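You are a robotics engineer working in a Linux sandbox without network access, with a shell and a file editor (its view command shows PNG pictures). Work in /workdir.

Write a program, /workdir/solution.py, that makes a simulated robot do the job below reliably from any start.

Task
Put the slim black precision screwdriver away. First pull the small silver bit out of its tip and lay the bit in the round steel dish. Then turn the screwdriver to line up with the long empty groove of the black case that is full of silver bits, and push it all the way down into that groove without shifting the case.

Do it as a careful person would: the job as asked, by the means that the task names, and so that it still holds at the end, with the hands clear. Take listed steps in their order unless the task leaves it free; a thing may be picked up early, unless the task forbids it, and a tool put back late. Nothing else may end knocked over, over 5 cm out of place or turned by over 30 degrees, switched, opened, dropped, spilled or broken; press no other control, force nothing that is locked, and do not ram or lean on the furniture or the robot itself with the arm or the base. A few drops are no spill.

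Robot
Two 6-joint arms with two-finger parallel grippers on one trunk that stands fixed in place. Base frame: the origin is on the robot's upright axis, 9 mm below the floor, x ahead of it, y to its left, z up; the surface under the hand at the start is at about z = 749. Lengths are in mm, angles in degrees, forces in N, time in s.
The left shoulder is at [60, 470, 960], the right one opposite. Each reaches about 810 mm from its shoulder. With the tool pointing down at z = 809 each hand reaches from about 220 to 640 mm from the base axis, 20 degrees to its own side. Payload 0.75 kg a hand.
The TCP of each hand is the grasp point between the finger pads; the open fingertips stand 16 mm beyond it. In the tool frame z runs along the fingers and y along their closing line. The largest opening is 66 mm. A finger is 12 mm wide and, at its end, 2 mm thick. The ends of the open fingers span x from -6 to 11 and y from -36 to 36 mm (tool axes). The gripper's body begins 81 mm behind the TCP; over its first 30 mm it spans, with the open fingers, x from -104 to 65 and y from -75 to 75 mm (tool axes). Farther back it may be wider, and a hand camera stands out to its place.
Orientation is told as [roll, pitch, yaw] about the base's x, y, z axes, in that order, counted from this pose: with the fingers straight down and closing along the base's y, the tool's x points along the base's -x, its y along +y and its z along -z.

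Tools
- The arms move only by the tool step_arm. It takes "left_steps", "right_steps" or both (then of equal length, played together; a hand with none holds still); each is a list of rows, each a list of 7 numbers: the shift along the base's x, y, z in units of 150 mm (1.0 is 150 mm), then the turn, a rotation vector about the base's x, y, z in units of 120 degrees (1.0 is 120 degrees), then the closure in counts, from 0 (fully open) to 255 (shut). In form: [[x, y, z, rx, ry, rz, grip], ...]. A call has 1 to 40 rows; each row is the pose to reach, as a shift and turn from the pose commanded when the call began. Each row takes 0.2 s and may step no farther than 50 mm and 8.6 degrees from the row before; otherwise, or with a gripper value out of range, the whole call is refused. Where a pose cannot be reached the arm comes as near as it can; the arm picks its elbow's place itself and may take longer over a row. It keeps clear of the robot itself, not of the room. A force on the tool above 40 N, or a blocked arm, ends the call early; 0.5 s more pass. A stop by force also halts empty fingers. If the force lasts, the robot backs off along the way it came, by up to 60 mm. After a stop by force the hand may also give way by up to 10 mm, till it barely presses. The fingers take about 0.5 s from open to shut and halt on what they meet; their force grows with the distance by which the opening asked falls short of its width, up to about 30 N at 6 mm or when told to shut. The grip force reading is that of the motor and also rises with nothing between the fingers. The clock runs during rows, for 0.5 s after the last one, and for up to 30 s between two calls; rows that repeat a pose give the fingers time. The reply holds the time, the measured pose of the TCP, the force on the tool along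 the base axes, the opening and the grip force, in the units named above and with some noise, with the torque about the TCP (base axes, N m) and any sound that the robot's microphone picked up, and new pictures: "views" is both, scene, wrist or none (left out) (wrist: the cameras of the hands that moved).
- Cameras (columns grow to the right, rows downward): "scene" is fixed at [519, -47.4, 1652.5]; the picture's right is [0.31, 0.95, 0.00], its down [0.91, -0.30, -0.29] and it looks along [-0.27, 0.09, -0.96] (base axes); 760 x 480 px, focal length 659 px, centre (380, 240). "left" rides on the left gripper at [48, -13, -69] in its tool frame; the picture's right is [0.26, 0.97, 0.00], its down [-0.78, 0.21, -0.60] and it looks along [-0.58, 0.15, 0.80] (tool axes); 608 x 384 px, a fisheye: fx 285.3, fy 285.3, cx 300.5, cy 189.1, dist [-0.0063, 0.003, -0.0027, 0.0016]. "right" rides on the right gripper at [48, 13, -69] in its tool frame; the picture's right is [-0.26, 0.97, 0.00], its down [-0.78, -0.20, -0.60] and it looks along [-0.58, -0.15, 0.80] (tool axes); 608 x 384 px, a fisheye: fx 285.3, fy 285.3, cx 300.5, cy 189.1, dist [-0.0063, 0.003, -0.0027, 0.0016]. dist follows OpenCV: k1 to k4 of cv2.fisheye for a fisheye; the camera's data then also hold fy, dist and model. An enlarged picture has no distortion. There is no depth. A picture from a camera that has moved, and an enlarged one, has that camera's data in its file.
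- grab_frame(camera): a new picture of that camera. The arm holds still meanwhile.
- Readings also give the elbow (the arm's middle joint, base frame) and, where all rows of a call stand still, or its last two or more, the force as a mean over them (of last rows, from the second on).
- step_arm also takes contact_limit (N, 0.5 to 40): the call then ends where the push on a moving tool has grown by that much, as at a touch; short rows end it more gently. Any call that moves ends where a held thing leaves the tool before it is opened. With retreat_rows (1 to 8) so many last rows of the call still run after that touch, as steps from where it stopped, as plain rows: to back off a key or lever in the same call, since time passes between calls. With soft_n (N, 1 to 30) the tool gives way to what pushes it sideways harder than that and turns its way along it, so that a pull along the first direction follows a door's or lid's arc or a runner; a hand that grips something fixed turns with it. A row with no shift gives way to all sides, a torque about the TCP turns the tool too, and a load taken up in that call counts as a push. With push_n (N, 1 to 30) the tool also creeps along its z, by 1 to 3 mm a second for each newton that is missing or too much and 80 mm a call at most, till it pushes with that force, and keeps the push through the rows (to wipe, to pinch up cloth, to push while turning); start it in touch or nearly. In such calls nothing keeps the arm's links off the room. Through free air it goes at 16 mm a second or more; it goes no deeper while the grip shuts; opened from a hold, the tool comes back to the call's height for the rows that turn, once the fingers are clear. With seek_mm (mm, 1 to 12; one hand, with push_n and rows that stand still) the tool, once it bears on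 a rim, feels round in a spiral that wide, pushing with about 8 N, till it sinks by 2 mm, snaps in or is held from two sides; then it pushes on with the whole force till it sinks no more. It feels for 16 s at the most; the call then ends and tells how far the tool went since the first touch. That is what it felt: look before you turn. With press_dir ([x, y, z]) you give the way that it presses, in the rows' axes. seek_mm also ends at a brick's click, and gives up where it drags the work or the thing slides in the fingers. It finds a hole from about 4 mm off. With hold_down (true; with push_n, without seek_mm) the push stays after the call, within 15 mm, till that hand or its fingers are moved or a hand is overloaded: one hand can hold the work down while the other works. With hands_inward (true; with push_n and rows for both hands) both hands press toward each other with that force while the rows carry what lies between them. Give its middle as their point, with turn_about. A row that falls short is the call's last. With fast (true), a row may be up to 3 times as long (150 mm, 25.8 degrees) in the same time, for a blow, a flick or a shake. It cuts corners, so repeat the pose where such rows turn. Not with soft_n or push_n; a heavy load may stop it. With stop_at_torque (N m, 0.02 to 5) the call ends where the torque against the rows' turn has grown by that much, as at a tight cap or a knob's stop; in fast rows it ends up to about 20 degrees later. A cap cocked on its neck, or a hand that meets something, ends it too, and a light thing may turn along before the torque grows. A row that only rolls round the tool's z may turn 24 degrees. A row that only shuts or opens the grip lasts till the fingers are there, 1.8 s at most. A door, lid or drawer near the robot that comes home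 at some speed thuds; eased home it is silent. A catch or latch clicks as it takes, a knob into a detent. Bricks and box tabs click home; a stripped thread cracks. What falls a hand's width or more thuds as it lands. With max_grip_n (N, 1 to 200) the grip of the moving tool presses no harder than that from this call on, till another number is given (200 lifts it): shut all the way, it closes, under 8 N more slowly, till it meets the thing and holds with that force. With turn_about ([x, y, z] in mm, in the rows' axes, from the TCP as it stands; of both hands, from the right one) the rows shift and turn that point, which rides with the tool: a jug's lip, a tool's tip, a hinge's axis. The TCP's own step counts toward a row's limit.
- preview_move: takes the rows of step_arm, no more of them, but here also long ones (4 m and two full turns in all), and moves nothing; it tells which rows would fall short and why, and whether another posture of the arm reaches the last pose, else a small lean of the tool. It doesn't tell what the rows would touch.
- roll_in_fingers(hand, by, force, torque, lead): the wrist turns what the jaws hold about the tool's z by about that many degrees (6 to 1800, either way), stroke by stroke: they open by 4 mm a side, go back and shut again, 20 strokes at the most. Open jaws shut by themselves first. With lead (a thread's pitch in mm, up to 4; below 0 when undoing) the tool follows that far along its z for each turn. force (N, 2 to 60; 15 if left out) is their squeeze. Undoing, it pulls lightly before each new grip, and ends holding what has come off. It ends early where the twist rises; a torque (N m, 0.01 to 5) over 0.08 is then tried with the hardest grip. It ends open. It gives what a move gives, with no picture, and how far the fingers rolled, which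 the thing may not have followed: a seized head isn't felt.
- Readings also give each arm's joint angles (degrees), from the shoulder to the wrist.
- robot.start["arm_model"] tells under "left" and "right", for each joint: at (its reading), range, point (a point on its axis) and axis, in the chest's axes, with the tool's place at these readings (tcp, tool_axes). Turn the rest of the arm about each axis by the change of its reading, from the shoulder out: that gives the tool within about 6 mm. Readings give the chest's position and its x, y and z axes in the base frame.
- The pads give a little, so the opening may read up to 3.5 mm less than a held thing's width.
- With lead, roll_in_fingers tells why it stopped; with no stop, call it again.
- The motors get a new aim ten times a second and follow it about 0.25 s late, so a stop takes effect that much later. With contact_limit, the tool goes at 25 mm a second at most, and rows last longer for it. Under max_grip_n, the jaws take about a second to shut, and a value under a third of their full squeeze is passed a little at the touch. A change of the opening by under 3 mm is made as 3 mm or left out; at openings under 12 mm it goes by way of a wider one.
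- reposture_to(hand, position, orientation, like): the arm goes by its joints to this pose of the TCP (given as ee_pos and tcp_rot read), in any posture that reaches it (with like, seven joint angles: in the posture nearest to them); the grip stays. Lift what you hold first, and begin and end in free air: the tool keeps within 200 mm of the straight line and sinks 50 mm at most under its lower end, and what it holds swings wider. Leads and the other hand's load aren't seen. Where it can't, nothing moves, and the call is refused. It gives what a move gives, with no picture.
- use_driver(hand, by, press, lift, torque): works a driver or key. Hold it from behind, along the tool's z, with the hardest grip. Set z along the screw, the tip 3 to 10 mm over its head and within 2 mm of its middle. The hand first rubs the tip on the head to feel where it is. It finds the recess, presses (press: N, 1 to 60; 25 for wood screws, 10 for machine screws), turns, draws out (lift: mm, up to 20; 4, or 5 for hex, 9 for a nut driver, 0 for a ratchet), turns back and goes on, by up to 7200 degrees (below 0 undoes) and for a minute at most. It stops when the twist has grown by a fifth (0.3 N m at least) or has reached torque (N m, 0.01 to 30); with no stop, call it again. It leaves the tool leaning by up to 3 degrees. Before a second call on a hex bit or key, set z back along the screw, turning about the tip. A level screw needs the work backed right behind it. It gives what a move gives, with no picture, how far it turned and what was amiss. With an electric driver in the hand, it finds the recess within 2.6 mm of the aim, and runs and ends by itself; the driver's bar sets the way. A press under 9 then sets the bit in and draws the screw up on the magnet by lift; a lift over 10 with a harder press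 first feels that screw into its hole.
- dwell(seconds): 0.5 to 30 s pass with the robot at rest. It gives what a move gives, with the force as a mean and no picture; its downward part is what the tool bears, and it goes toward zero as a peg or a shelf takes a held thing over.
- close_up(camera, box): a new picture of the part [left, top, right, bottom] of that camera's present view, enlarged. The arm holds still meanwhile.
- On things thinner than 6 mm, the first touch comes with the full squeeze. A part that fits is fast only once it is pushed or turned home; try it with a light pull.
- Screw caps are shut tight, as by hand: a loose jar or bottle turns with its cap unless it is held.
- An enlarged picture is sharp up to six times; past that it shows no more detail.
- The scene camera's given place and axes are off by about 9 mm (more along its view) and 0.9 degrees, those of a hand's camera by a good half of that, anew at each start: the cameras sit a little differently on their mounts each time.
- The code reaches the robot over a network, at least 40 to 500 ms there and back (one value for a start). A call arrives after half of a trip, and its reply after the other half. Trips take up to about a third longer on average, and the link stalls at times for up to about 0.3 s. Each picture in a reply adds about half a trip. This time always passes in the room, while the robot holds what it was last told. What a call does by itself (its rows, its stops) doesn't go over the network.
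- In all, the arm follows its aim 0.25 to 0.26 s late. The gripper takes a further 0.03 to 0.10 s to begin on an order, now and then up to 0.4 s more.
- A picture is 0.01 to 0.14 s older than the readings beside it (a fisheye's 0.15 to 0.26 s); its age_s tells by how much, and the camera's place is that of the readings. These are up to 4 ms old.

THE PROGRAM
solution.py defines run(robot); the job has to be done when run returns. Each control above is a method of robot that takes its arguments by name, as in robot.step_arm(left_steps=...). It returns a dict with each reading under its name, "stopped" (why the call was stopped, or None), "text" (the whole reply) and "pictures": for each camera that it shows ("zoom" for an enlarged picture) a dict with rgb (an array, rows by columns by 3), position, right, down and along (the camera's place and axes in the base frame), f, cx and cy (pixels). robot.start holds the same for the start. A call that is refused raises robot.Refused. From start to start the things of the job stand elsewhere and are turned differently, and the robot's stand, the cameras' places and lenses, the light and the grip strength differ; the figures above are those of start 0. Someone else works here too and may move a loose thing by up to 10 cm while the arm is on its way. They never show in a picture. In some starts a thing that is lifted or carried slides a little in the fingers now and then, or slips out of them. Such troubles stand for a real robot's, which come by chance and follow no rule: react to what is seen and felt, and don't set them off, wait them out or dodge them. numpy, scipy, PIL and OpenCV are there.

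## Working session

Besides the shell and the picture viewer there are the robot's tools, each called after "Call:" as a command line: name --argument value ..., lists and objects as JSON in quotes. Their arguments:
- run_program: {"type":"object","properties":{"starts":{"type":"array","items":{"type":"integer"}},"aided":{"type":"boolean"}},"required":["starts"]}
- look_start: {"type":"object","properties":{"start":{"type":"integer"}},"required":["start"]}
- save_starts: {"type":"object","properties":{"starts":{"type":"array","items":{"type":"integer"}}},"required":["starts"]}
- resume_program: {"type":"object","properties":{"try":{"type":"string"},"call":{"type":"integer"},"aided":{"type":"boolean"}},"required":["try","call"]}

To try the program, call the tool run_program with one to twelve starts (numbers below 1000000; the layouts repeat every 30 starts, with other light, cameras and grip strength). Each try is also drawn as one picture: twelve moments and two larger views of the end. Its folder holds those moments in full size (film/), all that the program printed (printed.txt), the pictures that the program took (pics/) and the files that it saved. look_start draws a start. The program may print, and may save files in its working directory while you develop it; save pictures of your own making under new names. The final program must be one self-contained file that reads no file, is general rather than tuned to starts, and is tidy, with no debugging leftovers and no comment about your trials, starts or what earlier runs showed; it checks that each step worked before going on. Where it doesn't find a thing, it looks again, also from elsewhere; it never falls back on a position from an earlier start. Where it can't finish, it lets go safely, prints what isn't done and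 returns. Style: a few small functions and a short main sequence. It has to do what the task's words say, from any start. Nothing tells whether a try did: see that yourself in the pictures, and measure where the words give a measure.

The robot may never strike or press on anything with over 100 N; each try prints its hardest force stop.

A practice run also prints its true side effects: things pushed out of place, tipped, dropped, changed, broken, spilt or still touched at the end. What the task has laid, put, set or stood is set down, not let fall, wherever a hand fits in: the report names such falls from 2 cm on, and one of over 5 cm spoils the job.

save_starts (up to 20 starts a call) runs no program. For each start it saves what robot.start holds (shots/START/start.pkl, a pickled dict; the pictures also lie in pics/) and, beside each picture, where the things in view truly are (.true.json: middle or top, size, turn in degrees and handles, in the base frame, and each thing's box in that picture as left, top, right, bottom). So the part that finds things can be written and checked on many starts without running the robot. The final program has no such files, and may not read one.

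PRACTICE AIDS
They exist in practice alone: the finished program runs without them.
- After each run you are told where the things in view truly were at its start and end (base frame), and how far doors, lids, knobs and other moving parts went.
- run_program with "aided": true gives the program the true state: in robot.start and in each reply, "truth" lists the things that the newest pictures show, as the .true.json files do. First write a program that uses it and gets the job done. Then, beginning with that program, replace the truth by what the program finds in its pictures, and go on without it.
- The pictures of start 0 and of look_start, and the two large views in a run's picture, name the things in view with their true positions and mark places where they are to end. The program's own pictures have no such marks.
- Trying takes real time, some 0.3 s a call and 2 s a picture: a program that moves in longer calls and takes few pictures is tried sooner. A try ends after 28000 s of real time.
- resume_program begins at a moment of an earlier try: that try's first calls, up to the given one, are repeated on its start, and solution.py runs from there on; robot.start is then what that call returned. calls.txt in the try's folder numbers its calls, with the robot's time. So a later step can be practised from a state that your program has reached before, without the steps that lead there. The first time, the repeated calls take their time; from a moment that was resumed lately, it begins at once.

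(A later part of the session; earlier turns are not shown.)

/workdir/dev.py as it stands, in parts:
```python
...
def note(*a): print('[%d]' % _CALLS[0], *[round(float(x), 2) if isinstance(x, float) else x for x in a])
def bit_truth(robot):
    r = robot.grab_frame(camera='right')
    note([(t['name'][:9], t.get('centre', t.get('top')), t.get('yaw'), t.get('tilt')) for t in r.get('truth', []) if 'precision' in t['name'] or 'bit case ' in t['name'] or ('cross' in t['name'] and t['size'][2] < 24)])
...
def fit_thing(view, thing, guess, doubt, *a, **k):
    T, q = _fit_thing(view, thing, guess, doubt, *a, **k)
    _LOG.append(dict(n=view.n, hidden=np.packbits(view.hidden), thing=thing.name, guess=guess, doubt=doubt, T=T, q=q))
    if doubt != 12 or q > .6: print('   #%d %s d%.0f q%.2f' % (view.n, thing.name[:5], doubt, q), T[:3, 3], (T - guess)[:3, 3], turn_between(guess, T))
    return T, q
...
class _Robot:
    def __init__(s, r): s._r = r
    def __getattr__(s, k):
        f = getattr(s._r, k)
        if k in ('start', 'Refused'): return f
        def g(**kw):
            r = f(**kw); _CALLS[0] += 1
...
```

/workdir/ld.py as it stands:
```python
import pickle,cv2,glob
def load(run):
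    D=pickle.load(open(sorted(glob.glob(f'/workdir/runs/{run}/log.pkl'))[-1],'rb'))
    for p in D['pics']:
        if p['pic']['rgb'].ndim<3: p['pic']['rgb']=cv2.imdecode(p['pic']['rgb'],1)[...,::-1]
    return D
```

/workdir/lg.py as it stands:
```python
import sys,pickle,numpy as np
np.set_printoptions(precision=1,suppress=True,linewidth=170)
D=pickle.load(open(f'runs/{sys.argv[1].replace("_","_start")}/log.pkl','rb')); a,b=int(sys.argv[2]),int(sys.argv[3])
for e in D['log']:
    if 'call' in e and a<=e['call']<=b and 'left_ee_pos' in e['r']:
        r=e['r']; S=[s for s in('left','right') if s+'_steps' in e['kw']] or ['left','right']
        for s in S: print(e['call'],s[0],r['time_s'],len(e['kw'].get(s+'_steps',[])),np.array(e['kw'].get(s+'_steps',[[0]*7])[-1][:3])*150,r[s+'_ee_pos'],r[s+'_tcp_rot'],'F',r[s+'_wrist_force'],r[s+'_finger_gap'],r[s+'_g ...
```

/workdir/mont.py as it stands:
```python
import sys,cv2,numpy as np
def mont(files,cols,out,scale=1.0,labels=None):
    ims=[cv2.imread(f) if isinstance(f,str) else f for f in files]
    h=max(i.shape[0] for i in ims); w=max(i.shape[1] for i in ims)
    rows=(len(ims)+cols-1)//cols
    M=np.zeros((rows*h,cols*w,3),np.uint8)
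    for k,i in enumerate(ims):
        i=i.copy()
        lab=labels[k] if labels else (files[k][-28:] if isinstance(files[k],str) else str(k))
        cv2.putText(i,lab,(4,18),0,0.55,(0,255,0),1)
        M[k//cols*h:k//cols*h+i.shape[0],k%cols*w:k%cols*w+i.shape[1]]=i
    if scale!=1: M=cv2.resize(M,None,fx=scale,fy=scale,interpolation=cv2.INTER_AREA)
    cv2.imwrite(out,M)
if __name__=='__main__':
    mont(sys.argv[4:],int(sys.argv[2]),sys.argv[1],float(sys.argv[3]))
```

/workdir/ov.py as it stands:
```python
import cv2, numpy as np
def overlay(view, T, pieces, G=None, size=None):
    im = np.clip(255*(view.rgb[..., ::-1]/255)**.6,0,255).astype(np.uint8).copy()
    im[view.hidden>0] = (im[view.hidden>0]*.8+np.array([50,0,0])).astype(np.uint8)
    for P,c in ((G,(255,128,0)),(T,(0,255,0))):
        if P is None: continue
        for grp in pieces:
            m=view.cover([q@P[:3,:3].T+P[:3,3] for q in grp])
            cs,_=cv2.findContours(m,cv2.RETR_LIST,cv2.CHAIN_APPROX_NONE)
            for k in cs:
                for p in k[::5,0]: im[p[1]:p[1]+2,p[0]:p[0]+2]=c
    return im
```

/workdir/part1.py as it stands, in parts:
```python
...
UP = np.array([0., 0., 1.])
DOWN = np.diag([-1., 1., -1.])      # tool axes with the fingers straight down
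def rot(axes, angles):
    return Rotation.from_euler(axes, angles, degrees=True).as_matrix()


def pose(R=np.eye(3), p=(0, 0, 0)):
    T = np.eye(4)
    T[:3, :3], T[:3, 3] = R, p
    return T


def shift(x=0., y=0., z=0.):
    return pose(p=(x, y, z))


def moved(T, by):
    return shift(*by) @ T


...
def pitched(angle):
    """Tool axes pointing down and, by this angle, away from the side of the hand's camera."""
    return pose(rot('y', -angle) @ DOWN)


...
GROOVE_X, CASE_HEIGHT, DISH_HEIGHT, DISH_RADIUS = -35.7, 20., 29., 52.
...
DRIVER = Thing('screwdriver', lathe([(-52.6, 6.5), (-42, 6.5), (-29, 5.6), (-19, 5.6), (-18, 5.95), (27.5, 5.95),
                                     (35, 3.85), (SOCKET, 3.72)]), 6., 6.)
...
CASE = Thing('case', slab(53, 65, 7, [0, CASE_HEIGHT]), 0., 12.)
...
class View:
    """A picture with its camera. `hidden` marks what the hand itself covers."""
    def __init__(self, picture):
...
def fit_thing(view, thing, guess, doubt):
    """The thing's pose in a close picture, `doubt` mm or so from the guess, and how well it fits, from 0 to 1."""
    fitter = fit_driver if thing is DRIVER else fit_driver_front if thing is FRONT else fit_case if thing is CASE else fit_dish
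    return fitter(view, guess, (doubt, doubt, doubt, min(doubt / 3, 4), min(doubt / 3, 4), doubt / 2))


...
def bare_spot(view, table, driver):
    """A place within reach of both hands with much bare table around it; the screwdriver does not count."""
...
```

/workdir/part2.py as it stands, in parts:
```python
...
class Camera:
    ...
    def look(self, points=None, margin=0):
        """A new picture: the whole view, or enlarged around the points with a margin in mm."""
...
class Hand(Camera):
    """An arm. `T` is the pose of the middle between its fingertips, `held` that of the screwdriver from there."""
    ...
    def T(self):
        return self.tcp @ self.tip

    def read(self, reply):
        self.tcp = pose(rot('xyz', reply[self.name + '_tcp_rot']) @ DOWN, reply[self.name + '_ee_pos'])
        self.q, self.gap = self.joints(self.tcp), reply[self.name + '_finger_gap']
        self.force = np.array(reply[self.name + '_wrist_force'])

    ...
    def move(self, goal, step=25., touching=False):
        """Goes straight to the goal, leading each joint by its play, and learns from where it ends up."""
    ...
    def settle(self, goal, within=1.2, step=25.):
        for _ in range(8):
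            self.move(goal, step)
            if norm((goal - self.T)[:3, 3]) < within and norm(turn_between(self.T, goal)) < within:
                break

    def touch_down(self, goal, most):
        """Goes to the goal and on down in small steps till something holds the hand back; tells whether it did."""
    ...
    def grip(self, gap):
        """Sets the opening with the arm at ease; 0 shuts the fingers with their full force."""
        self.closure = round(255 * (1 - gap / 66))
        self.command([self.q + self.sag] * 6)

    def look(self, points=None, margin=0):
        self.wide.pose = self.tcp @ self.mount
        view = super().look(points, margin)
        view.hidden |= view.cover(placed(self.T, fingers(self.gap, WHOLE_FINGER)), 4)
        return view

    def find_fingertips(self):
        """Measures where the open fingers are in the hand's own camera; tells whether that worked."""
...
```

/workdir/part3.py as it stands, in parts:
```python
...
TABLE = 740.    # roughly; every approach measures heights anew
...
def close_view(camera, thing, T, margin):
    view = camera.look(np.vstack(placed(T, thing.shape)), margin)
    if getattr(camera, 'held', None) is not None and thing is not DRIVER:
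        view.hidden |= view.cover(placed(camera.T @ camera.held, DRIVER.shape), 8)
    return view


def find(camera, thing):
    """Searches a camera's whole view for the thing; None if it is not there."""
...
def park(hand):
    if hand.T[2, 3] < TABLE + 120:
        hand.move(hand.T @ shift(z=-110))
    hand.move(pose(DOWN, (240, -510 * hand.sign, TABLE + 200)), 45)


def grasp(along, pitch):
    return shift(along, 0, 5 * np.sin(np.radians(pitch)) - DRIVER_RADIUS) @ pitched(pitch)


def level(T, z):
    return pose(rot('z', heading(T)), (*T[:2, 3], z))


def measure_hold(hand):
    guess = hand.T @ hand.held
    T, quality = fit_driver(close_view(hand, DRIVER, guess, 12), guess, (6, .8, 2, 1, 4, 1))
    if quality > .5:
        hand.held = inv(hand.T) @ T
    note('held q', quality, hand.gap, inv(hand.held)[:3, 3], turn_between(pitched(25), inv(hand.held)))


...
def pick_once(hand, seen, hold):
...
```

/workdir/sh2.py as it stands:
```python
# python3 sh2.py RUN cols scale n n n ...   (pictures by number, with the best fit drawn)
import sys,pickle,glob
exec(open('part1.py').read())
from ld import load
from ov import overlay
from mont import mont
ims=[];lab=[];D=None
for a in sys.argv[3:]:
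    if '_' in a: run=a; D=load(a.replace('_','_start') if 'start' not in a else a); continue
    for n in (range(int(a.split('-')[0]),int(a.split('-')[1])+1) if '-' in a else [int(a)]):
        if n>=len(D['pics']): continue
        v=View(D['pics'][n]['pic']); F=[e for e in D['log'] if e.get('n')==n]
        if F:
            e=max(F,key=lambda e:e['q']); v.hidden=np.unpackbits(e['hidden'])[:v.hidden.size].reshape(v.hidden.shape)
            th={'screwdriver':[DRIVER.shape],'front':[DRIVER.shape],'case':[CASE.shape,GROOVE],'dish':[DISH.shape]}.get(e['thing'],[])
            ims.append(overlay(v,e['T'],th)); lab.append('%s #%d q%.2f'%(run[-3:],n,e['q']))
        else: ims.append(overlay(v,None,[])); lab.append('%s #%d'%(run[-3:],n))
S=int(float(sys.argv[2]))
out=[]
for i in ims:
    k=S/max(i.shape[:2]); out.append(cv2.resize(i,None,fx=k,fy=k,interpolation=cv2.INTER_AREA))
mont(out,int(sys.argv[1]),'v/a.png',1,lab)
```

```bash
cd /workdir && grep -E "STOPPED|held q|at grasp|True|False|set down|SOUND" runs/016_start0/printed.txt runs/016_start2/printed.txt | cut -c10-170; python3 lg.py 016_0 28 33;  python3 lg.py 016_0 45 49; python3 lg.py 016_0 60 64; python3 lg.py 016_2 110 112; ls runs/016_start0/film
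```

```text
start0/printed.txt:[11] True [ 9.5  1.2 12.7] 533.7
start0/printed.txt:[15] True [ 6.7  1.7 11.5] 573.41
start0/printed.txt:[30] at grasp [-7.5  1.2 -4.5] want [-8.   0.  -3.9] [-15.  -23.6  10.2]
start0/printed.txt:[32] held q 0.76 11.3 [-7.2  0.1 -4.1] [ 0.3 -0.6 -0.1]
start0/printed.txt:[33] SOUND heard: thud
start0/printed.txt:[33] STOPPED stopped in row 5 (right hand): the held thing left the tool; the commanded pose is now the measured one
start0/printed.txt:[46] at grasp [-7.9  0.  -4.5] want [-8.   0.  -3.9] [-17.5 -28.3   9.8]
start0/printed.txt:[48] held q 0.78 11.3 [-7.5  0.1 -3.6] [ 0.1 -1.2 -0.1]
start0/printed.txt:[49] STOPPED stopped in row 5 (right hand): the held thing left the tool; the commanded pose is now the measured one
start0/printed.txt:[61] at grasp [-7.4  1.7 -4.5] want [-8.   0.  -3.9] [3.7 9.  7.1]
start0/printed.txt:[63] held q 0.75 11.3 [-7.1  0.1 -4. ] [ 0.2 -0.8 -0. ]
start0/printed.txt:[64] STOPPED stopped in row 5 (right hand): the held thing left the tool; the commanded pose is now the measured one
start2/printed.txt:[11] True [ 5.8 -3.3  8.4] 510.31
start2/printed.txt:[15] True [ 6.3 -0.4 16.5] 628.19
start2/printed.txt:[32] at grasp [-5.5 -2.1 -5.6] want [-8.   0.  -3.9] [-12.   13.3   8.8]
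start2/printed.txt:[34] held q 0.69 11.3 [-6.4 -0.3 -4.6] [-0.7  0.9 -0.1]
start2/printed.txt:[36] held q 0.95 11.3 [-5.4  0.2 -5.8] [-0.6  0.  -0.1]
start2/printed.txt:[43] set down [312.4  54.  756.6] [311.5  54.  758.2] [-4.6 13.6 11.4]
start2/printed.txt:[61] at grasp [-8.1  1.7 -3.7] want [-8.   0.  -3.9] [-5.1 -9.   6.4]
start2/printed.txt:[63] held q 0.73 11.4 [-7.9  0.  -3.1] [ 1.2 -0.8  0.1]
start2/printed.txt:[64] SOUND heard: thud
start2/printed.txt:[64] STOPPED stopped in row 5 (right hand): the held thing left the tool; the commanded pose is now the measured one
start2/printed.txt:[76] at grasp [-7.9 -0.5 -4.3] want [-8.   0.  -3.9] [-3.4 -6.1 11.3]
start2/printed.txt:[78] held q 0.55 11.4 [-8.2  0.2 -3.2] [-0.  -1.  -0.2]
start2/printed.txt:[80] held q 0.88 11.4 [-5.3 -0.6 -5.6] [-0.8 -0.3 -0.3]
start2/printed.txt:[83] held q 0.96 11.3 [-4.9 -0.6 -5.2] [-1.1 -0.1 -0.6]
start2/printed.txt:[98] SOUND heard: pop
start2/printed.txt:[100] held q 0.95 11.3 [-5.2 -1.2 -5.3] [-1.1  0.6 -0.3]
start2/printed.txt:[112] STOPPED stopped in row 3 (left hand): the held thing left the tool; the commanded pose is now the measured one
start2/printed.txt:    self.move(moved(goal, -depth * UP), 8, touching=True)
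28 r 43.6 3 [-1.8  1.3 -3.1] [435.5, 28.2, 767.3] [0.2, -23.2, 8.8] F [-13.8, -21.5, 6.7] 26.1 0.2 []
29 r 44.8 3 [ 0.1 -0.1 -3.1] [435.8, 29.1, 767.2] [0.4, -23.4, 8.7] F [-15.0, -23.6, 10.2] 26.4 1.1 []
31 r 46.8 6 [ 0.9  1.2 13.2] [436.5, 29.7, 767.4] [0.5, -23.7, 8.6] F [14.6, 23.7, -0.4] 11.3 29.7 []
33 r 49.0 5 [ 1.2  2.4 73.5] [436.4, 27.8, 820.1] [-0.2, -23.3, 8.4] F [-9.1, -15.9, -0.7] 0.0 22.0 ['heard: thud']
45 r 63.8 3 [ 0. -0. -3.] [428.0, 58.4, 767.2] [0.2, -23.4, 5.5] F [-17.5, -28.3, 9.8] 26.1 0.2 []
47 r 65.9 6 [-0.4  2.5 14.1] [429.3, 58.8, 767.3] [0.3, -23.8, 5.4] F [17.2, 28.5, 0.4] 11.3 30.0 []
49 r 68.1 5 [ 1.2  1.7 73.6] [428.7, 56.6, 818.9] [-0.4, -23.4, 5.2] F [-13.0, -24.7, -0.6] 0.0 23.3 []
60 r 81.2 3 [ 0.  0. -3.] [424.4, 57.4, 767.1] [0.6, -23.6, 2.5] F [3.7, 9.0, 7.1] 26.7 1.8 []
62 r 83.2 6 [-0.5  2.7 14. ] [424.7, 56.9, 767.1] [0.4, -23.8, 2.6] F [2.4, 2.7, 0.4] 11.3 29.8 []
64 r 85.4 5 [ 0.   0.6 73.3] [423.9, 53.6, 820.6] [-0.6, -23.5, 2.6] F [-12.8, -24.9, 0.0] 0.0 23.5 []
110 l 167.5 3 [ 2.4 -0.6 -1.5] [413.3, 398.0, 773.0] [-0.2, 19.9, 105.7] F [-7.1, -0.6, 4.4] 3.1 33.2 []
111 l 168.9 3 [ 1.   0.3 -3.1] [415.3, 397.1, 770.5] [-0.8, 20.3, 105.3] F [0.6, -0.4, 5.4] 3.1 33.0 []
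112 l 170.6 3 [-0.5  0.3 -3.2] [416.2, 397.4, 768.8] [-0.8, 20.4, 105.8] F [2.7, -0.9, -0.9] 0.0 23.0 []
00_0s.png
01_6s.png
02_8s.png
03_10s.png
04_23s.png
05_29s.png
06_41s.png
07_47s.png
08_60s.png
09_72s.png
10_77s.png
11_85s.png
```

```bash
cd /workdir && cat > x1.py <<'E'
def run(robot):
    def go(rows, **k):
        r = robot.step_arm(right_steps=rows, **k)
        note(r['time_s'], r['right_ee_pos'], r['right_tcp_rot'], r['right_wrist_force'], r['right_finger_gap'], r['right_grip_force'])
        return r
    def pic():
        r = robot.close_up(camera='right', box=[220, 70, 400, 250]); View(r['pictures']['zoom'])
        note([(t['centre'], t['yaw'], t['tilt']) for t in r['truth'] if 'precision' in t['name']])
    pic()
    for dz in (20, 10, 10, 10, 10, 10, 10):
        go([[0, 0, dz / 150, 0, 0, 0, 255]] * 2)
        pic()
E
cat part1.py part2.py part3.py x1.py dev.py > solution.py
```

```text
(no output)
```

Call:
resume_program --try "016_start0" --call 32 --aided true

```text
start 0: the program ran to its end; ended at 55 s after 15 calls; force stops 0; side effects: none; picture: runs/017_start0/film.png
truly, at the start (base frame, mm): precision screwdriver middle [449.0, 29.0, 755.0], turned 7.0 degrees; steel parts dish middle [447.0, 133.0, 764.0], turned 165.0 degrees; bit case groove top [362.0, -120.0, 756.0], turned 168.0 degrees; nut socket bit middle [371.0, -175.0, 770.0], turned 168.0 degrees; nut socket bit middle [385.0, -178.0, 770.0], turned 168.0 degrees; nut socket bit middle [400.0, -181.0, 770.0], turned 168.0 degrees; nut socket bit middle [414.0, -184.0, 770.0], turned 168.0 degrees; thick hex bit middle [374.0, -164.0, 770.0], turned 168.0 degrees; thick hex bit middle [388.0, -167.0, 770.0], turned 168.0 degrees; thick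 hex bit middle [402.0, -170.0, 770.0], turned 168.0 degrees; nut socket bit middle [428.0, -187.0, 770.0], turned 168.0 degrees; pointed bit middle [392.0, -79.0, 770.0], turned 168.0 degrees; thin hex bit middle [376.0, -154.0, 770.0], turned 168.0 degrees; thin hex bit middle [390.0, -157.0, 770.0], turned 168.0 degrees; thick hex bit middle [416.0, -174.0, 770.0], turned 168.0 degrees; thin hex bit middle [404.0, -160.0, 770.0], turned 168.0 degrees
truly, at the end (base frame, mm): precision screwdriver middle [442.0, 23.0, 755.0], turned 5.0 degrees; steel parts dish middle [447.0, 133.0, 764.0], turned 165.0 degrees; bit case groove top [362.0, -120.0, 756.0], turned 168.0 degrees; pointed bit middle [407.0, -82.0, 770.0], turned 168.0 degrees; pointed bit middle [421.0, -85.0, 770.0], turned 168.0 degrees; pointed bit middle [392.0, -79.0, 770.0], turned 168.0 degrees; pointed bit middle [435.0, -88.0, 770.0], turned 168.0 degrees; pointed bit middle [449.0, -92.0, 770.0], turned 168.0 degrees; flat-tip bit middle [404.0, -93.0, 770.0], turned 168.0 degrees; flat-tip bit middle [418.0, -96.0, 770.0], turned 168.0 degrees; flat-tip bit middle [433.0, -99.0, 770.0], turned 168.0 degrees; thin hex bit middle [402.0, -104.0, 770.0], turned 168.0 degrees; thin hex bit middle [416.0, -107.0, 770.0], turned 168.0 degrees; thin hex bit middle [388.0, -100.0, 770.0], turned 168.0 degrees; thin hex bit middle [430.0, -110.0, 770.0], turned 168.0 degrees; thin hex bit middle [444.0, -113.0, 770.0], turned 168.0 degrees
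[1] [([450.0, 31.0, 755.0], -17.0, 91)]
[2] 48.0 [433.9, 25.5, 768.5] [-0.7, -22.7, 8.9] [11.6, 17.8, -9.8] 11.3 30.6
[3] [([447.0, 26.0, 756.0], 40.0, 91)]
[4] 49.1 [433.4, 24.1, 776.8] [-1.1, -22.4, 9.0] [2.0, 1.9, -9.0] 11.3 29.7
[5] [([446.0, 25.0, 764.0], 44.0, 92)]
[6] 50.2 [433.0, 23.5, 785.2] [-1.2, -22.3, 9.1] [0.2, -1.2, -9.8] 11.3 29.7
[7] [([446.0, 25.0, 773.0], 45.0, 92)]
[8] STOPPED stopped in row 2 (right hand): the held thing left the tool; the commanded pose is now the measured one
[8] 51.9 [434.1, 25.1, 798.1] [-1.1, -22.3, 9.0] [-12.3, -18.9, -0.3] 0.0 21.4
[9] [([442.0, 23.0, 755.0], 5.0, 91)]
[10] 53.0 [432.9, 22.9, 797.8] [-1.8, -21.8, 9.2] [-3.0, -6.5, -4.3] 0.0 21.7
[11] [([442.0, 23.0, 755.0], 5.0, 91)]
[12] 54.1 [431.2, 20.2, 797.7] [-2.7, -21.2, 9.5] [-1.8, -4.1, -7.3] 0.0 21.8
[13] [([442.0, 23.0, 755.0], 5.0, 91)]
[14] 55.2 [431.1, 19.8, 804.5] [-2.9, -21.0, 9.6] [-1.4, -1.7, -9.6] 0.0 21.4
[15] [([442.0, 23.0, 755.0], 5.0, 91)]
```

```bash
cd /workdir && python3 sh2.py 4 460 017_0 0-3
```

```text
(no output)
```

View /workdir/v/a.png

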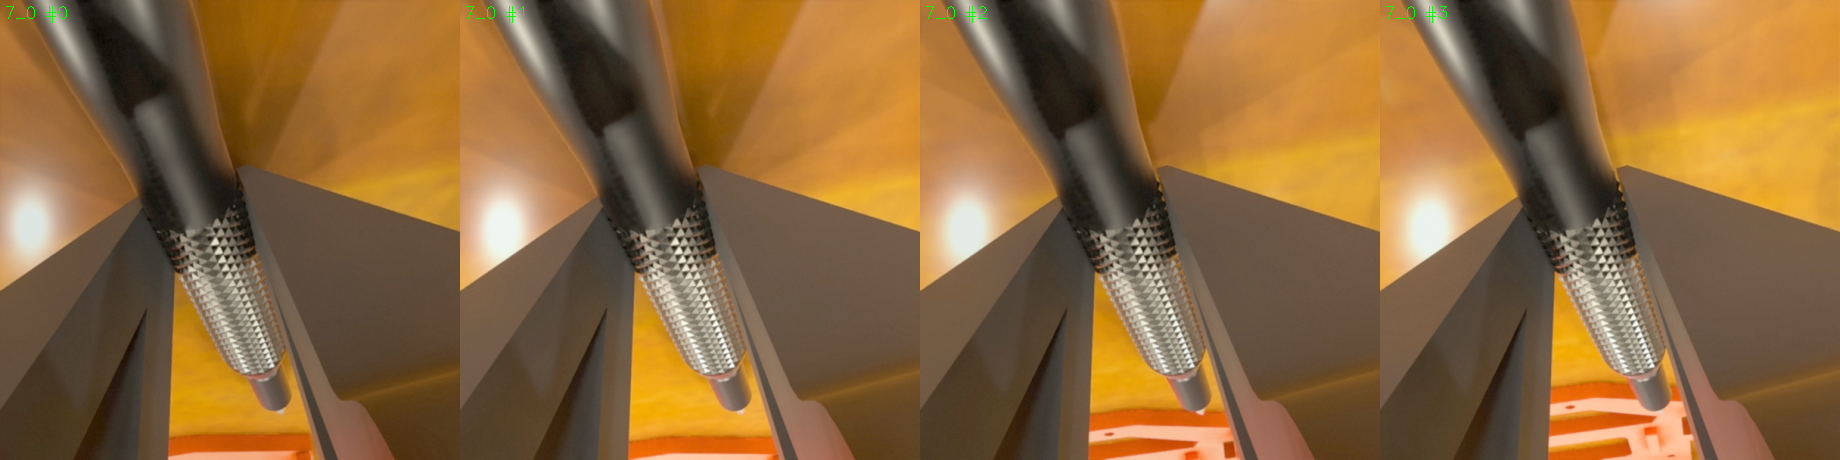

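```bash
cd /workdir && cat > x1.py <<'E'
def run(robot):
    global note
    say = note
    note = lambda *a: None
    scene, left, right = Camera(robot, 'scene'), Hand(robot, 'left'), Hand(robot, 'right')
    park(left), park(right)
    driver = level(find(scene, DRIVER), TABLE + 6)
    spot = bare_spot(scene.look(), TABLE, driver)
    hand = right
    hand.move(shift(*spot) @ shift(-30, -40 * hand.sign, 90) @ pitched(0), 45)
    say(hand.find_fingertips(), hand.tip[:3, 3])
    for along, pitch in [(-8, 25), (4, 25), (-8, 12), (-30, 25)] * 3:
        hold = grasp(along, pitch)
        try:
            seen = pick_once(hand, driver, hold)
            say('RESULT', along, pitch, 'kept', hand.gap, inv(hand.held)[:3, 3])
            driver = pose(rot('z', 10), (370, 20, seen[2, 3]))
            hand.settle(moved(driver, 20 * UP) @ inv(hand.held), 3)
            hand.touch_down(moved(driver, 6 * UP) @ inv(hand.held), 24)
        except Trouble as t:
            say('RESULT', along, pitch, str(t)[:90])
        hand.grip(26)
        hand.held = None
        hand.move(hand.T @ shift(z=-60))
E
cat part1.py part2.py part3.py x1.py dev.py | sed 's/if doubt != 12 or q > .6: print/if 0: print/; s/; print(.   #%d in hand. % view.n)//' > solution.py
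```

```text
(no output)
```

Call:
run_program --starts '[0]' --aided true

```text
start 0: the program ran to its end; ended at 363 s after 306 calls; force stops 0; side effects: none; picture: runs/018_start0/film.png
truly, at the start (base frame, mm): precision screwdriver middle [449.0, 29.0, 755.0], turned 7.0 degrees; steel parts dish middle [447.0, 133.0, 764.0], turned 165.0 degrees; bit case groove top [362.0, -120.0, 756.0], turned 168.0 degrees; nut socket bit middle [371.0, -175.0, 770.0], turned 168.0 degrees; nut socket bit middle [385.0, -178.0, 770.0], turned 168.0 degrees; nut socket bit middle [400.0, -181.0, 770.0], turned 168.0 degrees; nut socket bit middle [414.0, -184.0, 770.0], turned 168.0 degrees; thick hex bit middle [374.0, -164.0, 770.0], turned 168.0 degrees; thick hex bit middle [388.0, -167.0, 770.0], turned 168.0 degrees; thick hex bit middle [402.0, -170.0, 770.0], turned 168.0 degrees; nut socket bit middle [428.0, -187.0, 770.0], turned 168.0 degrees; pointed bit middle [392.0, -79.0, 770.0], turned 168.0 degrees; thin hex bit middle [376.0, -154.0, 770.0], turned 168.0 degrees; thin hex bit middle [390.0, -157.0, 770.0], turned 168.0 degrees; thick hex bit middle [416.0, -174.0, 770.0], turned 168.0 degrees; thin hex bit middle [404.0, -160.0, 770.0], turned 168.0 degrees
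truly, at the end (base frame, mm): precision screwdriver middle [381.0, 21.0, 755.0], turned 8.0 degrees; steel parts dish middle [447.0, 133.0, 764.0], turned 165.0 degrees; bit case groove top [362.0, -120.0, 756.0], turned 168.0 degrees; pointed bit middle [392.0, -79.0, 770.0], turned 168.0 degrees; pointed bit middle [407.0, -82.0, 770.0], turned 168.0 degrees; thin hex bit middle [388.0, -100.0, 770.0], turned 168.0 degrees; flat-tip bit middle [404.0, -93.0, 770.0], turned 168.0 degrees; thick hex bit middle [385.0, -111.0, 770.0], turned 168.0 degrees; thin hex bit middle [402.0, -104.0, 770.0], turned 168.0 degrees; flat-tip bit middle [418.0, -96.0, 770.0], turned 168.0 degrees; nut socket bit middle [383.0, -122.0, 770.0], turned 168.0 degrees; thick hex bit middle [400.0, -114.0, 770.0], turned 168.0 degrees; thin hex bit middle [416.0, -107.0, 770.0], turned 168.0 degrees; nut socket bit middle [397.0, -125.0, 770.0], turned 168.0 degrees; pointed bit middle [381.0, -132.0, 770.0], turned 168.0 degrees; thick hex bit middle [414.0, -117.0, 770.0], turned 168.0 degrees
[7] True [ 6.5  1.9 11.7]
[23] RESULT -8 25 kept 11.3 [-7.3 -0.4 -5.4]
[49] RESULT 4 25 kept 11.3 [ 5.3 -0.1 -5.2]
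[74] RESULT -8 12 kept 11.3 [-8.5 -0.4 -7.1]
[98] RESULT -30 25 kept 11.9 [-27.1  -0.   -5.4]
[122] RESULT -8 25 kept 11.3 [-6.6 -0.3 -5.5]
[147] RESULT 4 25 kept 11.3 [ 5.6  0.  -4.2]
[173] RESULT -8 12 kept 11.3 [-7.5 -0.2 -6.7]
[198] RESULT -30 25 kept 11.9 [-26.2  -0.7  -6. ]
[222] RESULT -8 25 kept 11.3 [-6.8 -0.4 -6. ]
[246] RESULT 4 25 kept 11.3 [ 3.  -0.3 -5.2]
[275] RESULT -8 12 kept 11.3 [-5.1 -0.1 -5.4]
[299] RESULT -30 25 kept 11.9 [-25.6   0.   -5.3]
```

```bash
cd /workdir && python3 - <<'E'
s=open('dev.py').read()
s=s.replace("    def __init__(s, r): s._r = r\n","""    def __init__(s, r):
        s._r = r
        if len(r.start.get('pictures', {})) < 3:
            s.start = dict(r.dwell(seconds=.5)); s.start['pictures'] = {c: r.grab_frame(camera=c)['pictures'][c] for c in ('scene', 'left', 'right')}
""")
open('dev.py','w').write(s)
E
sed -i 's/\] \* 3:/] * 2:/' x1.py
cat part1.py part2.py part3.py x1.py dev.py | sed 's/if doubt != 12 or q > .6: print/if 0: print/; s/; print(.   #%d in hand. % view.n)//' > solution.py
```

```text
(no output)
```

Call:
resume_program --try "016_start0" --call 17 --aided true

```text
start 0: the program ran to its end; ended at 89 s after 51 calls; force stops 0; side effects: driver was not pressed home; picture: runs/019_start0/film.png
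truly, at the start (base frame, mm): precision screwdriver middle [449.0, 29.0, 755.0], turned 7.0 degrees; steel parts dish middle [447.0, 133.0, 764.0], turned 165.0 degrees; bit case groove top [362.0, -120.0, 756.0], turned 168.0 degrees; nut socket bit middle [371.0, -175.0, 770.0], turned 168.0 degrees; nut socket bit middle [385.0, -178.0, 770.0], turned 168.0 degrees; nut socket bit middle [400.0, -181.0, 770.0], turned 168.0 degrees; nut socket bit middle [414.0, -184.0, 770.0], turned 168.0 degrees; thick hex bit middle [374.0, -164.0, 770.0], turned 168.0 degrees; thick hex bit middle [388.0, -167.0, 770.0], turned 168.0 degrees; thick hex bit middle [402.0, -170.0, 770.0], turned 168.0 degrees; nut socket bit middle [428.0, -187.0, 770.0], turned 168.0 degrees; pointed bit middle [392.0, -79.0, 770.0], turned 168.0 degrees; thin hex bit middle [376.0, -154.0, 770.0], turned 168.0 degrees; thin hex bit middle [390.0, -157.0, 770.0], turned 168.0 degrees; thick hex bit middle [416.0, -174.0, 770.0], turned 168.0 degrees; thin hex bit middle [404.0, -160.0, 770.0], turned 168.0 degrees
truly, at the end (base frame, mm): precision screwdriver middle [438.0, 38.0, 755.0], turned 96.0 degrees; steel parts dish middle [447.0, 133.0, 764.0], turned 165.0 degrees; bit case groove top [362.0, -120.0, 756.0], turned 168.0 degrees; cross-head bit middle [494.0, 44.0, 755.0], turned 96.0 degrees; pointed bit middle [392.0, -79.0, 770.0], turned 168.0 degrees; pointed bit middle [407.0, -82.0, 770.0], turned 168.0 degrees; pointed bit middle [421.0, -85.0, 770.0], turned 168.0 degrees; pointed bit middle [435.0, -88.0, 770.0], turned 168.0 degrees; flat-tip bit middle [404.0, -93.0, 770.0], turned 168.0 degrees; flat-tip bit middle [418.0, -96.0, 770.0], turned 168.0 degrees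; pointed bit middle [449.0, -92.0, 770.0], turned 168.0 degrees; flat-tip bit middle [433.0, -99.0, 770.0], turned 168.0 degrees; thin hex bit middle [388.0, -100.0, 770.0], turned 168.0 degrees; thin hex bit middle [402.0, -104.0, 770.0], turned 168.0 degrees; thin hex bit middle [416.0, -107.0, 770.0], turned 168.0 degrees; thin hex bit middle [430.0, -110.0, 770.0], turned 168.0 degrees
[7] True [ 6.4  1.6 11.5]
[22] RESULT -8 25 the right arm was stopped: stopped in row 5 (right hand): the held thing left the tool; th
[40] RESULT 4 25 the right arm was stopped: stopped in row 5 (right hand): the held thing left the tool; th
[46] RESULT -8 12 the right hand does not reach far enough
Traceback (most recent call last):
  File "solution.py", line 747, in run
    try: _run(_Robot(robot))
         ~~~~^^^^^^^^^^^^^^^
  File "solution.py", line 703, in run
    hand.move(hand.T @ shift(z=-60))
    ~~~~~~~~~^^^^^^^^^^^^^^^^^^^^^^^
  File "solution.py", line 458, in move
    raise Trouble(f'the {self.name} hand does not reach far enough')
<run_path>.Trouble: the right hand does not reach far enough
```

```bash
cd /workdir && cat > x1.py <<'E'
def run(robot):
    global note
    say = note
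    note = lambda *a: None
    scene, left, right = Camera(robot, 'scene'), Hand(robot, 'left'), Hand(robot, 'right')
    park(left), park(right)
    driver = level(find(scene, DRIVER), TABLE + 6)
    left.tip, right.tip = shift(9.5, 1.2, 12.7), shift(6.5, 1.8, 11.6)
    for hand, along, pitch in [(left, -8, 25), (left, -8, 25), (left, -30, 25), (right, -8, 25), (right, -30, 25), (right, -8, 12), (right, -8, 25)]:
        hold = grasp(along, pitch)
        try:
            seen = pick_once(hand, driver, hold)
            say('RESULT', hand.name, seen[:3, 3], along, pitch, 'kept', hand.gap, inv(hand.held)[:3, 3])
            driver = pose(rot('z', 10), (370, 20, seen[2, 3]))
            hand.settle(moved(driver, 20 * UP) @ inv(hand.held), 3)
            hand.touch_down(moved(driver, 6 * UP) @ inv(hand.held), 24)
        except Trouble as t:
            say('RESULT', hand.name, hand.T[:3, 3], along, pitch, str(t)[:90])
        hand.grip(26)
        hand.held = None
        hand.move(hand.T @ shift(z=-20))
        hand.move(pose(DOWN, (240, -410 * hand.sign, TABLE + 250)), 45)
        driver = level(find(scene, DRIVER), TABLE + 6)
E
cat part1.py part2.py part3.py x1.py dev.py | sed 's/if doubt != 12 or q > .6: print/if 0: print/; s/; print(.   #%d in hand. % view.n)//' > solution.py
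```

```text
(no output)
```

Call:
resume_program --try "016_start0" --call 17 --aided true

```text
start 0: the program ran to its end; ended at 270 s after 190 calls; force stops 0; side effects: none; picture: runs/020_start0/film.png
truly, at the start (base frame, mm): precision screwdriver middle [449.0, 29.0, 755.0], turned 7.0 degrees; steel parts dish middle [447.0, 133.0, 764.0], turned 165.0 degrees; bit case groove top [362.0, -120.0, 756.0], turned 168.0 degrees; nut socket bit middle [371.0, -175.0, 770.0], turned 168.0 degrees; nut socket bit middle [385.0, -178.0, 770.0], turned 168.0 degrees; nut socket bit middle [400.0, -181.0, 770.0], turned 168.0 degrees; nut socket bit middle [414.0, -184.0, 770.0], turned 168.0 degrees; thick hex bit middle [374.0, -164.0, 770.0], turned 168.0 degrees; thick hex bit middle [388.0, -167.0, 770.0], turned 168.0 degrees; thick hex bit middle [402.0, -170.0, 770.0], turned 168.0 degrees; nut socket bit middle [428.0, -187.0, 770.0], turned 168.0 degrees; pointed bit middle [392.0, -79.0, 770.0], turned 168.0 degrees; thin hex bit middle [376.0, -154.0, 770.0], turned 168.0 degrees; thin hex bit middle [390.0, -157.0, 770.0], turned 168.0 degrees; thick hex bit middle [416.0, -174.0, 770.0], turned 168.0 degrees; thin hex bit middle [404.0, -160.0, 770.0], turned 168.0 degrees
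truly, at the end (base frame, mm): precision screwdriver middle [379.0, 20.0, 755.0], turned 98.0 degrees; steel parts dish middle [447.0, 133.0, 764.0], turned 165.0 degrees; bit case groove top [362.0, -120.0, 756.0], turned 168.0 degrees; nut socket bit middle [371.0, -175.0, 770.0], turned 168.0 degrees; nut socket bit middle [385.0, -178.0, 770.0], turned 168.0 degrees; nut socket bit middle [400.0, -181.0, 770.0], turned 168.0 degrees; thick hex bit middle [374.0, -164.0, 770.0], turned 168.0 degrees; nut socket bit middle [414.0, -184.0, 770.0], turned 168.0 degrees; thick hex bit middle [388.0, -167.0, 770.0], turned 168.0 degrees; nut socket bit middle [428.0, -187.0, 770.0], turned 168.0 degrees; thick hex bit middle [402.0, -170.0, 770.0], turned 168.0 degrees; thin hex bit middle [376.0, -154.0, 770.0], turned 168.0 degrees; thick hex bit middle [416.0, -174.0, 770.0], turned 168.0 degrees; thin hex bit middle [390.0, -157.0, 770.0], turned 168.0 degrees; motor driver board middle [534.0, 394.0, 755.0], turned 3.0 degrees; thin hex bit middle [404.0, -160.0, 770.0], turned 168.0 degrees
[21] RESULT left [442.7  30.7 758.2] -8 25 kept 11.3 [-7.6  0.9 -6.2]
[48] RESULT left [365.2  17.7 751.2] -8 25 the left hand lost sight of the screwdriver
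[69] RESULT left [341.9  14.8 809.9] -30 25 the left arm was stopped: stopped in row 5 (left hand): the held thing left the tool; the 
[91] RESULT right [359.3  26.8 758.2] -8 25 kept 11.3 [-6.3 -0.2 -5.3]
[118] RESULT right [371.4  23.1 757.6] -30 25 kept 11.9 [-32.7   1.2  -1.6]
[147] RESULT right [369.7  22.8 758.8] -8 12 kept 11.3 [-7.2 -0.3 -7. ]
[174] RESULT right [369.9  21.  758.4] -8 25 kept 11.3 [-6.  -0.4 -5.5]
```

```bash
cd /workdir && cat > x1.py <<'E'
def run(robot):
    scene, left, right = Camera(robot, 'scene'), Hand(robot, 'left'), Hand(robot, 'right')
    left.tip, right.tip = shift(5.8, -3.3, 8.4), shift(6.3, -.4, 16.5)
    right.closure, right.held = 255, inv(grasp(-8, 25))
    left.grip(14)
    left.move(left.T @ shift(z=-70))
    left.look()
    park(left)
    measure_hold(right)
    case = pose(rot('z', -10), (421, -67, 742))
    seat = shift(GROOVE_X, 0, 24) @ pose(rot('z', 90))
    right.settle(case @ seat @ shift(-70, 35, 90) @ inv(right.held), 10)
    case = find(right, CASE)
    for offset in ((-40, 30, 35), (-25, 0, 14), (0, 0, 10)):
        right.settle(case @ seat @ shift(*offset) @ inv(right.held), 2)
        T, quality = fit_thing(close_view(right, CASE, case, 20), CASE, case, 10 if offset[2] > 20 else 4)
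        right.look()
        bit_truth(robot)
        if quality > .6 and offset[2] > 20:
            case = T
E
cat part1.py part2.py part3.py x1.py dev.py > solution.py
```

```text
(no output)
```

Call:
resume_program --try "016_start2" --call 112 --aided true

```text
start 2: the program ran to its end; ended at 192 s after 15 calls; force stops 0; side effects: driver is still touched; picture: runs/021_start2/film.png
truly, at the start (base frame, mm): precision screwdriver middle [467.0, 92.0, 748.0], turned 10.0 degrees; steel parts dish middle [420.0, 387.0, 757.0], turned 12.0 degrees; bit case groove top [386.0, -60.0, 749.0], turned 170.0 degrees; nut socket bit middle [397.0, -115.0, 763.0], turned 170.0 degrees; nut socket bit middle [411.0, -118.0, 763.0], turned 170.0 degrees; nut socket bit middle [407.0, -61.0, 763.0], turned 170.0 degrees; thick hex bit middle [413.0, -107.0, 763.0], turned 170.0 degrees; nut socket bit middle [426.0, -120.0, 763.0], turned 170.0 degrees; nut socket bit middle [421.0, -64.0, 763.0], turned 170.0 degrees; nut socket bit middle [440.0, -123.0, 763.0], turned 170.0 degrees; nut socket bit middle [435.0, -67.0, 763.0], turned 170.0 degrees; bit case middle [421.0, -67.0, 752.0], turned 170.0 degrees; nut socket bit middle [450.0, -69.0, 763.0], turned 170.0 degrees; nut socket bit middle [454.0, -125.0, 763.0], turned 170.0 degrees; kitchen scale tare button middle [595.0, -178.0, 761.0], slid to -0.0 (shut 0.0, open 2.0); checker test button middle [594.0, 214.0, 770.0], slid to -0.0 (shut 0.0, open 2.0)
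truly, at the end (base frame, mm): precision screwdriver middle [339.0, -111.0, 861.0], turned -17.0 degrees; steel parts dish middle [420.0, 387.0, 757.0], turned 12.0 degrees; bit case groove top [386.0, -60.0, 749.0], turned 170.0 degrees; nut socket bit middle [397.0, -115.0, 763.0], turned 170.0 degrees; thick hex bit middle [399.0, -104.0, 763.0], turned 170.0 degrees; nut socket bit middle [411.0, -118.0, 763.0], turned 170.0 degrees; thin hex bit middle [401.0, -94.0, 763.0], turned 170.0 degrees; thick hex bit middle [413.0, -107.0, 763.0], turned 170.0 degrees; flat-tip bit middle [403.0, -83.0, 763.0], turned 170.0 degrees; thin hex bit middle [415.0, -96.0, 763.0], turned 170.0 degrees; pointed bit middle [405.0, -72.0, 763.0], turned 170.0 degrees; nut socket bit middle [426.0, -120.0, 763.0], turned 170.0 degrees; nut socket bit middle [407.0, -61.0, 763.0], turned 170.0 degrees; flat-tip bit middle [417.0, -85.0, 763.0], turned 170.0 degrees; thick hex bit middle [428.0, -109.0, 763.0], turned 170.0 degrees; pointed bit middle [419.0, -75.0, 763.0], turned 170.0 degrees
truly, parts that move: kitchen scale tare button slides from 0 (shut) to 2 (open) mm: -0 at the start, -0 to -0 on the way, -0 at the end; checker test button slides from 0 (shut) to 2 (open) mm: -0 at the start, -0 to -0 on the way, -0 at the end; charger start button slides from 0 (shut) to 2 (open) mm: -0 at the start, -0 to -0 on the way, -0 at the end
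   #4 in hand
[6] held q 0.94 11.3 [-4.5 -0.6 -4.8] [-1.1 -0.4 -0.1]
Traceback (most recent call last):
  File "solution.py", line 743, in run
    try: _run(_Robot(robot))
         ~~~~^^^^^^^^^^^^^^^
  File "solution.py", line 694, in run
    right.settle(case @ seat @ shift(*offset) @ inv(right.held), 2)
                 ~~~~~^~~~~~
ValueError: matmul: Input operand 0 does not have enough dimensions (has 0, gufunc core with signature (n?,k),(k,m?)->(n?,m?) requires 1)
```

```bash
cd /workdir && python3 sh2.py 3 600 021_2 3 5-8
```

```text
(no output)
```

View /workdir/v/a.png

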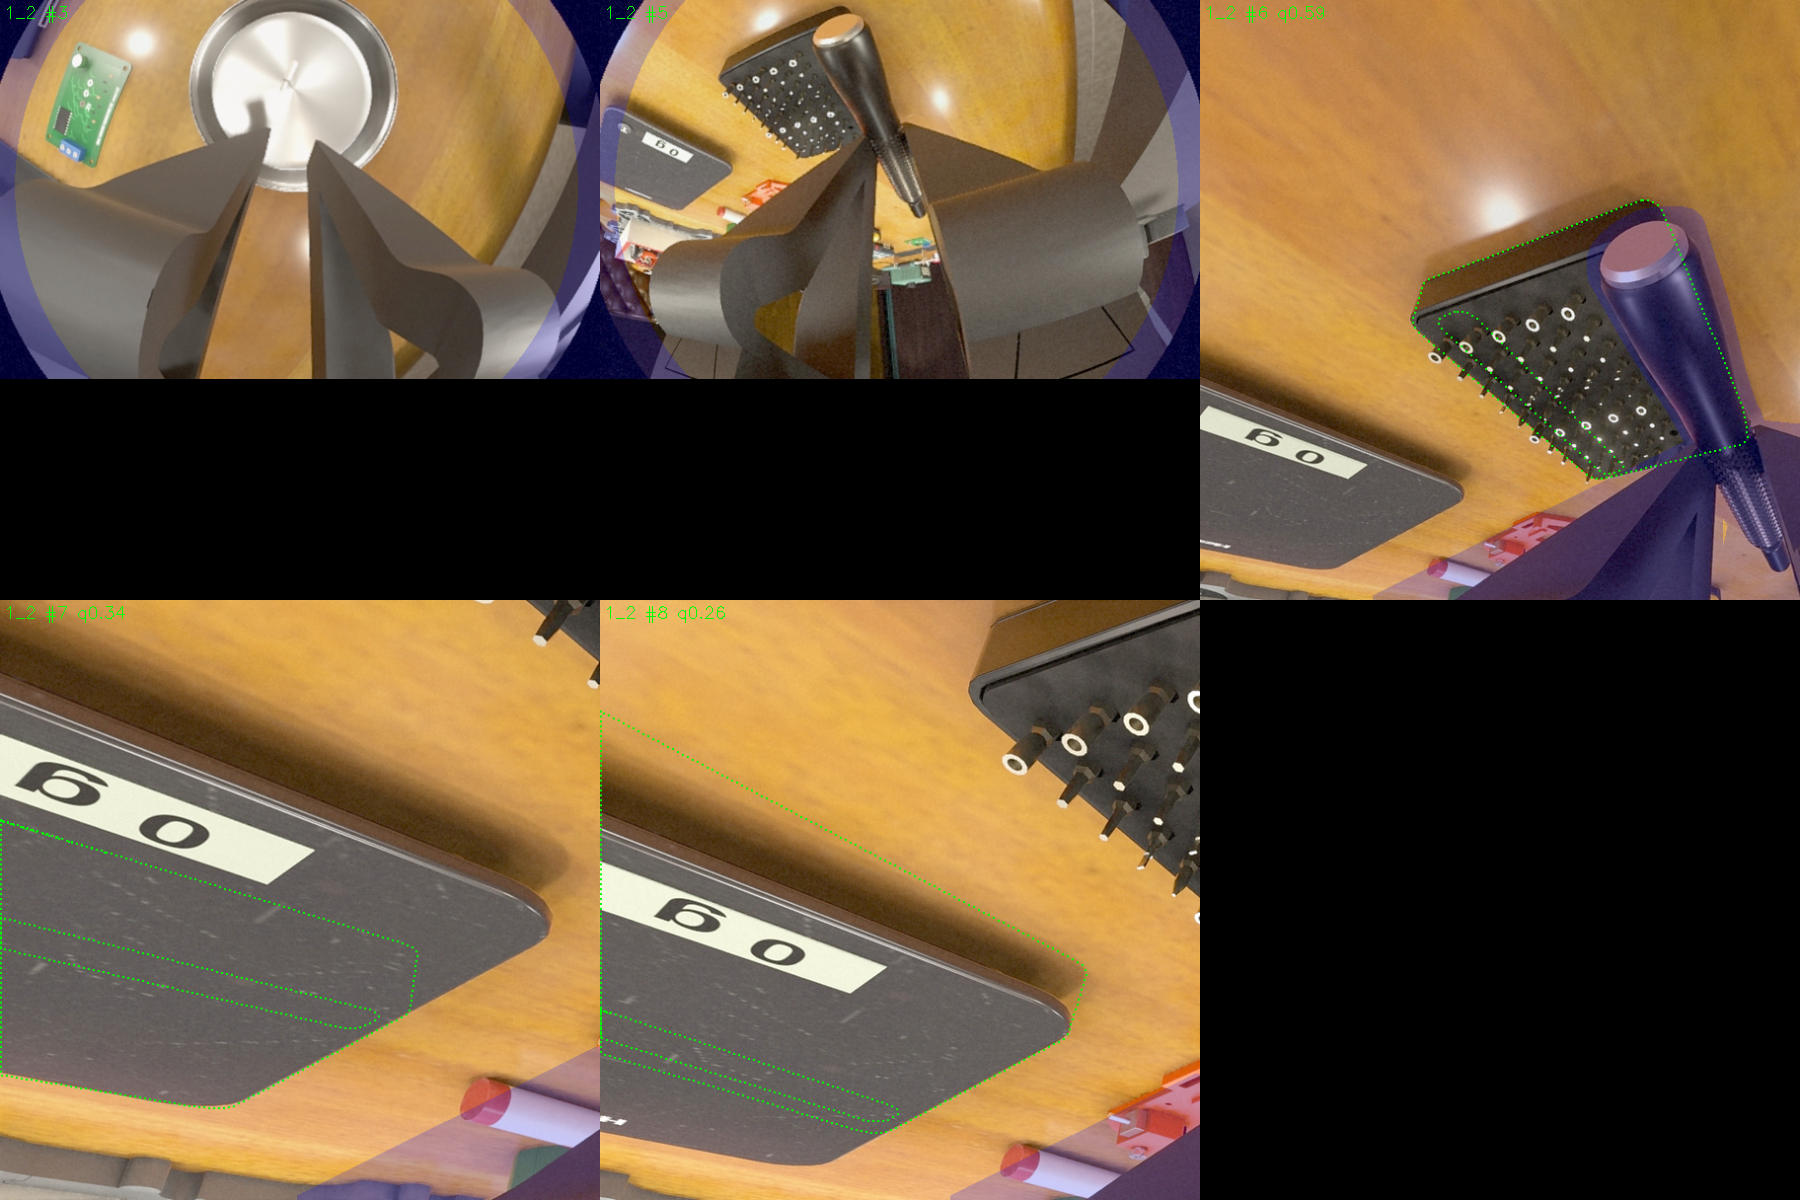

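```bash
cd /workdir && cat > x1.py <<'E'
def run(robot):
    scene, left, right = Camera(robot, 'scene'), Hand(robot, 'left'), Hand(robot, 'right')
    left.tip, right.tip = shift(5.8, -3.3, 8.4), shift(6.3, -.4, 16.5)
    right.closure, right.held = 255, inv(grasp(-8, 25))
    left.grip(14)
    left.move(left.T @ shift(z=-70))
    park(left)
    measure_hold(right)
    case = pose(rot('z', -10), (421, -67, 742))
    seat = shift(GROOVE_X, 0, 26) @ pose(rot('z', 90))
    for offset in ((-60, -10, 90), (-40, -15, 45), (-30, 0, 25), (-20, 0, 12), (0, 0, 8)):
        right.settle(case @ seat @ shift(*offset) @ inv(right.held), 1.5)
        T, quality = fit_thing(close_view(right, CASE, case, 20), CASE, case, 12 if offset[2] > 50 else 6 if offset[2] > 20 else 4)
        right.look()
        bit_truth(robot)
        if quality > .6 and offset[2] > 20:
            case = T
E
cat part1.py part2.py part3.py x1.py dev.py > solution.py
```

```text
(no output)
```

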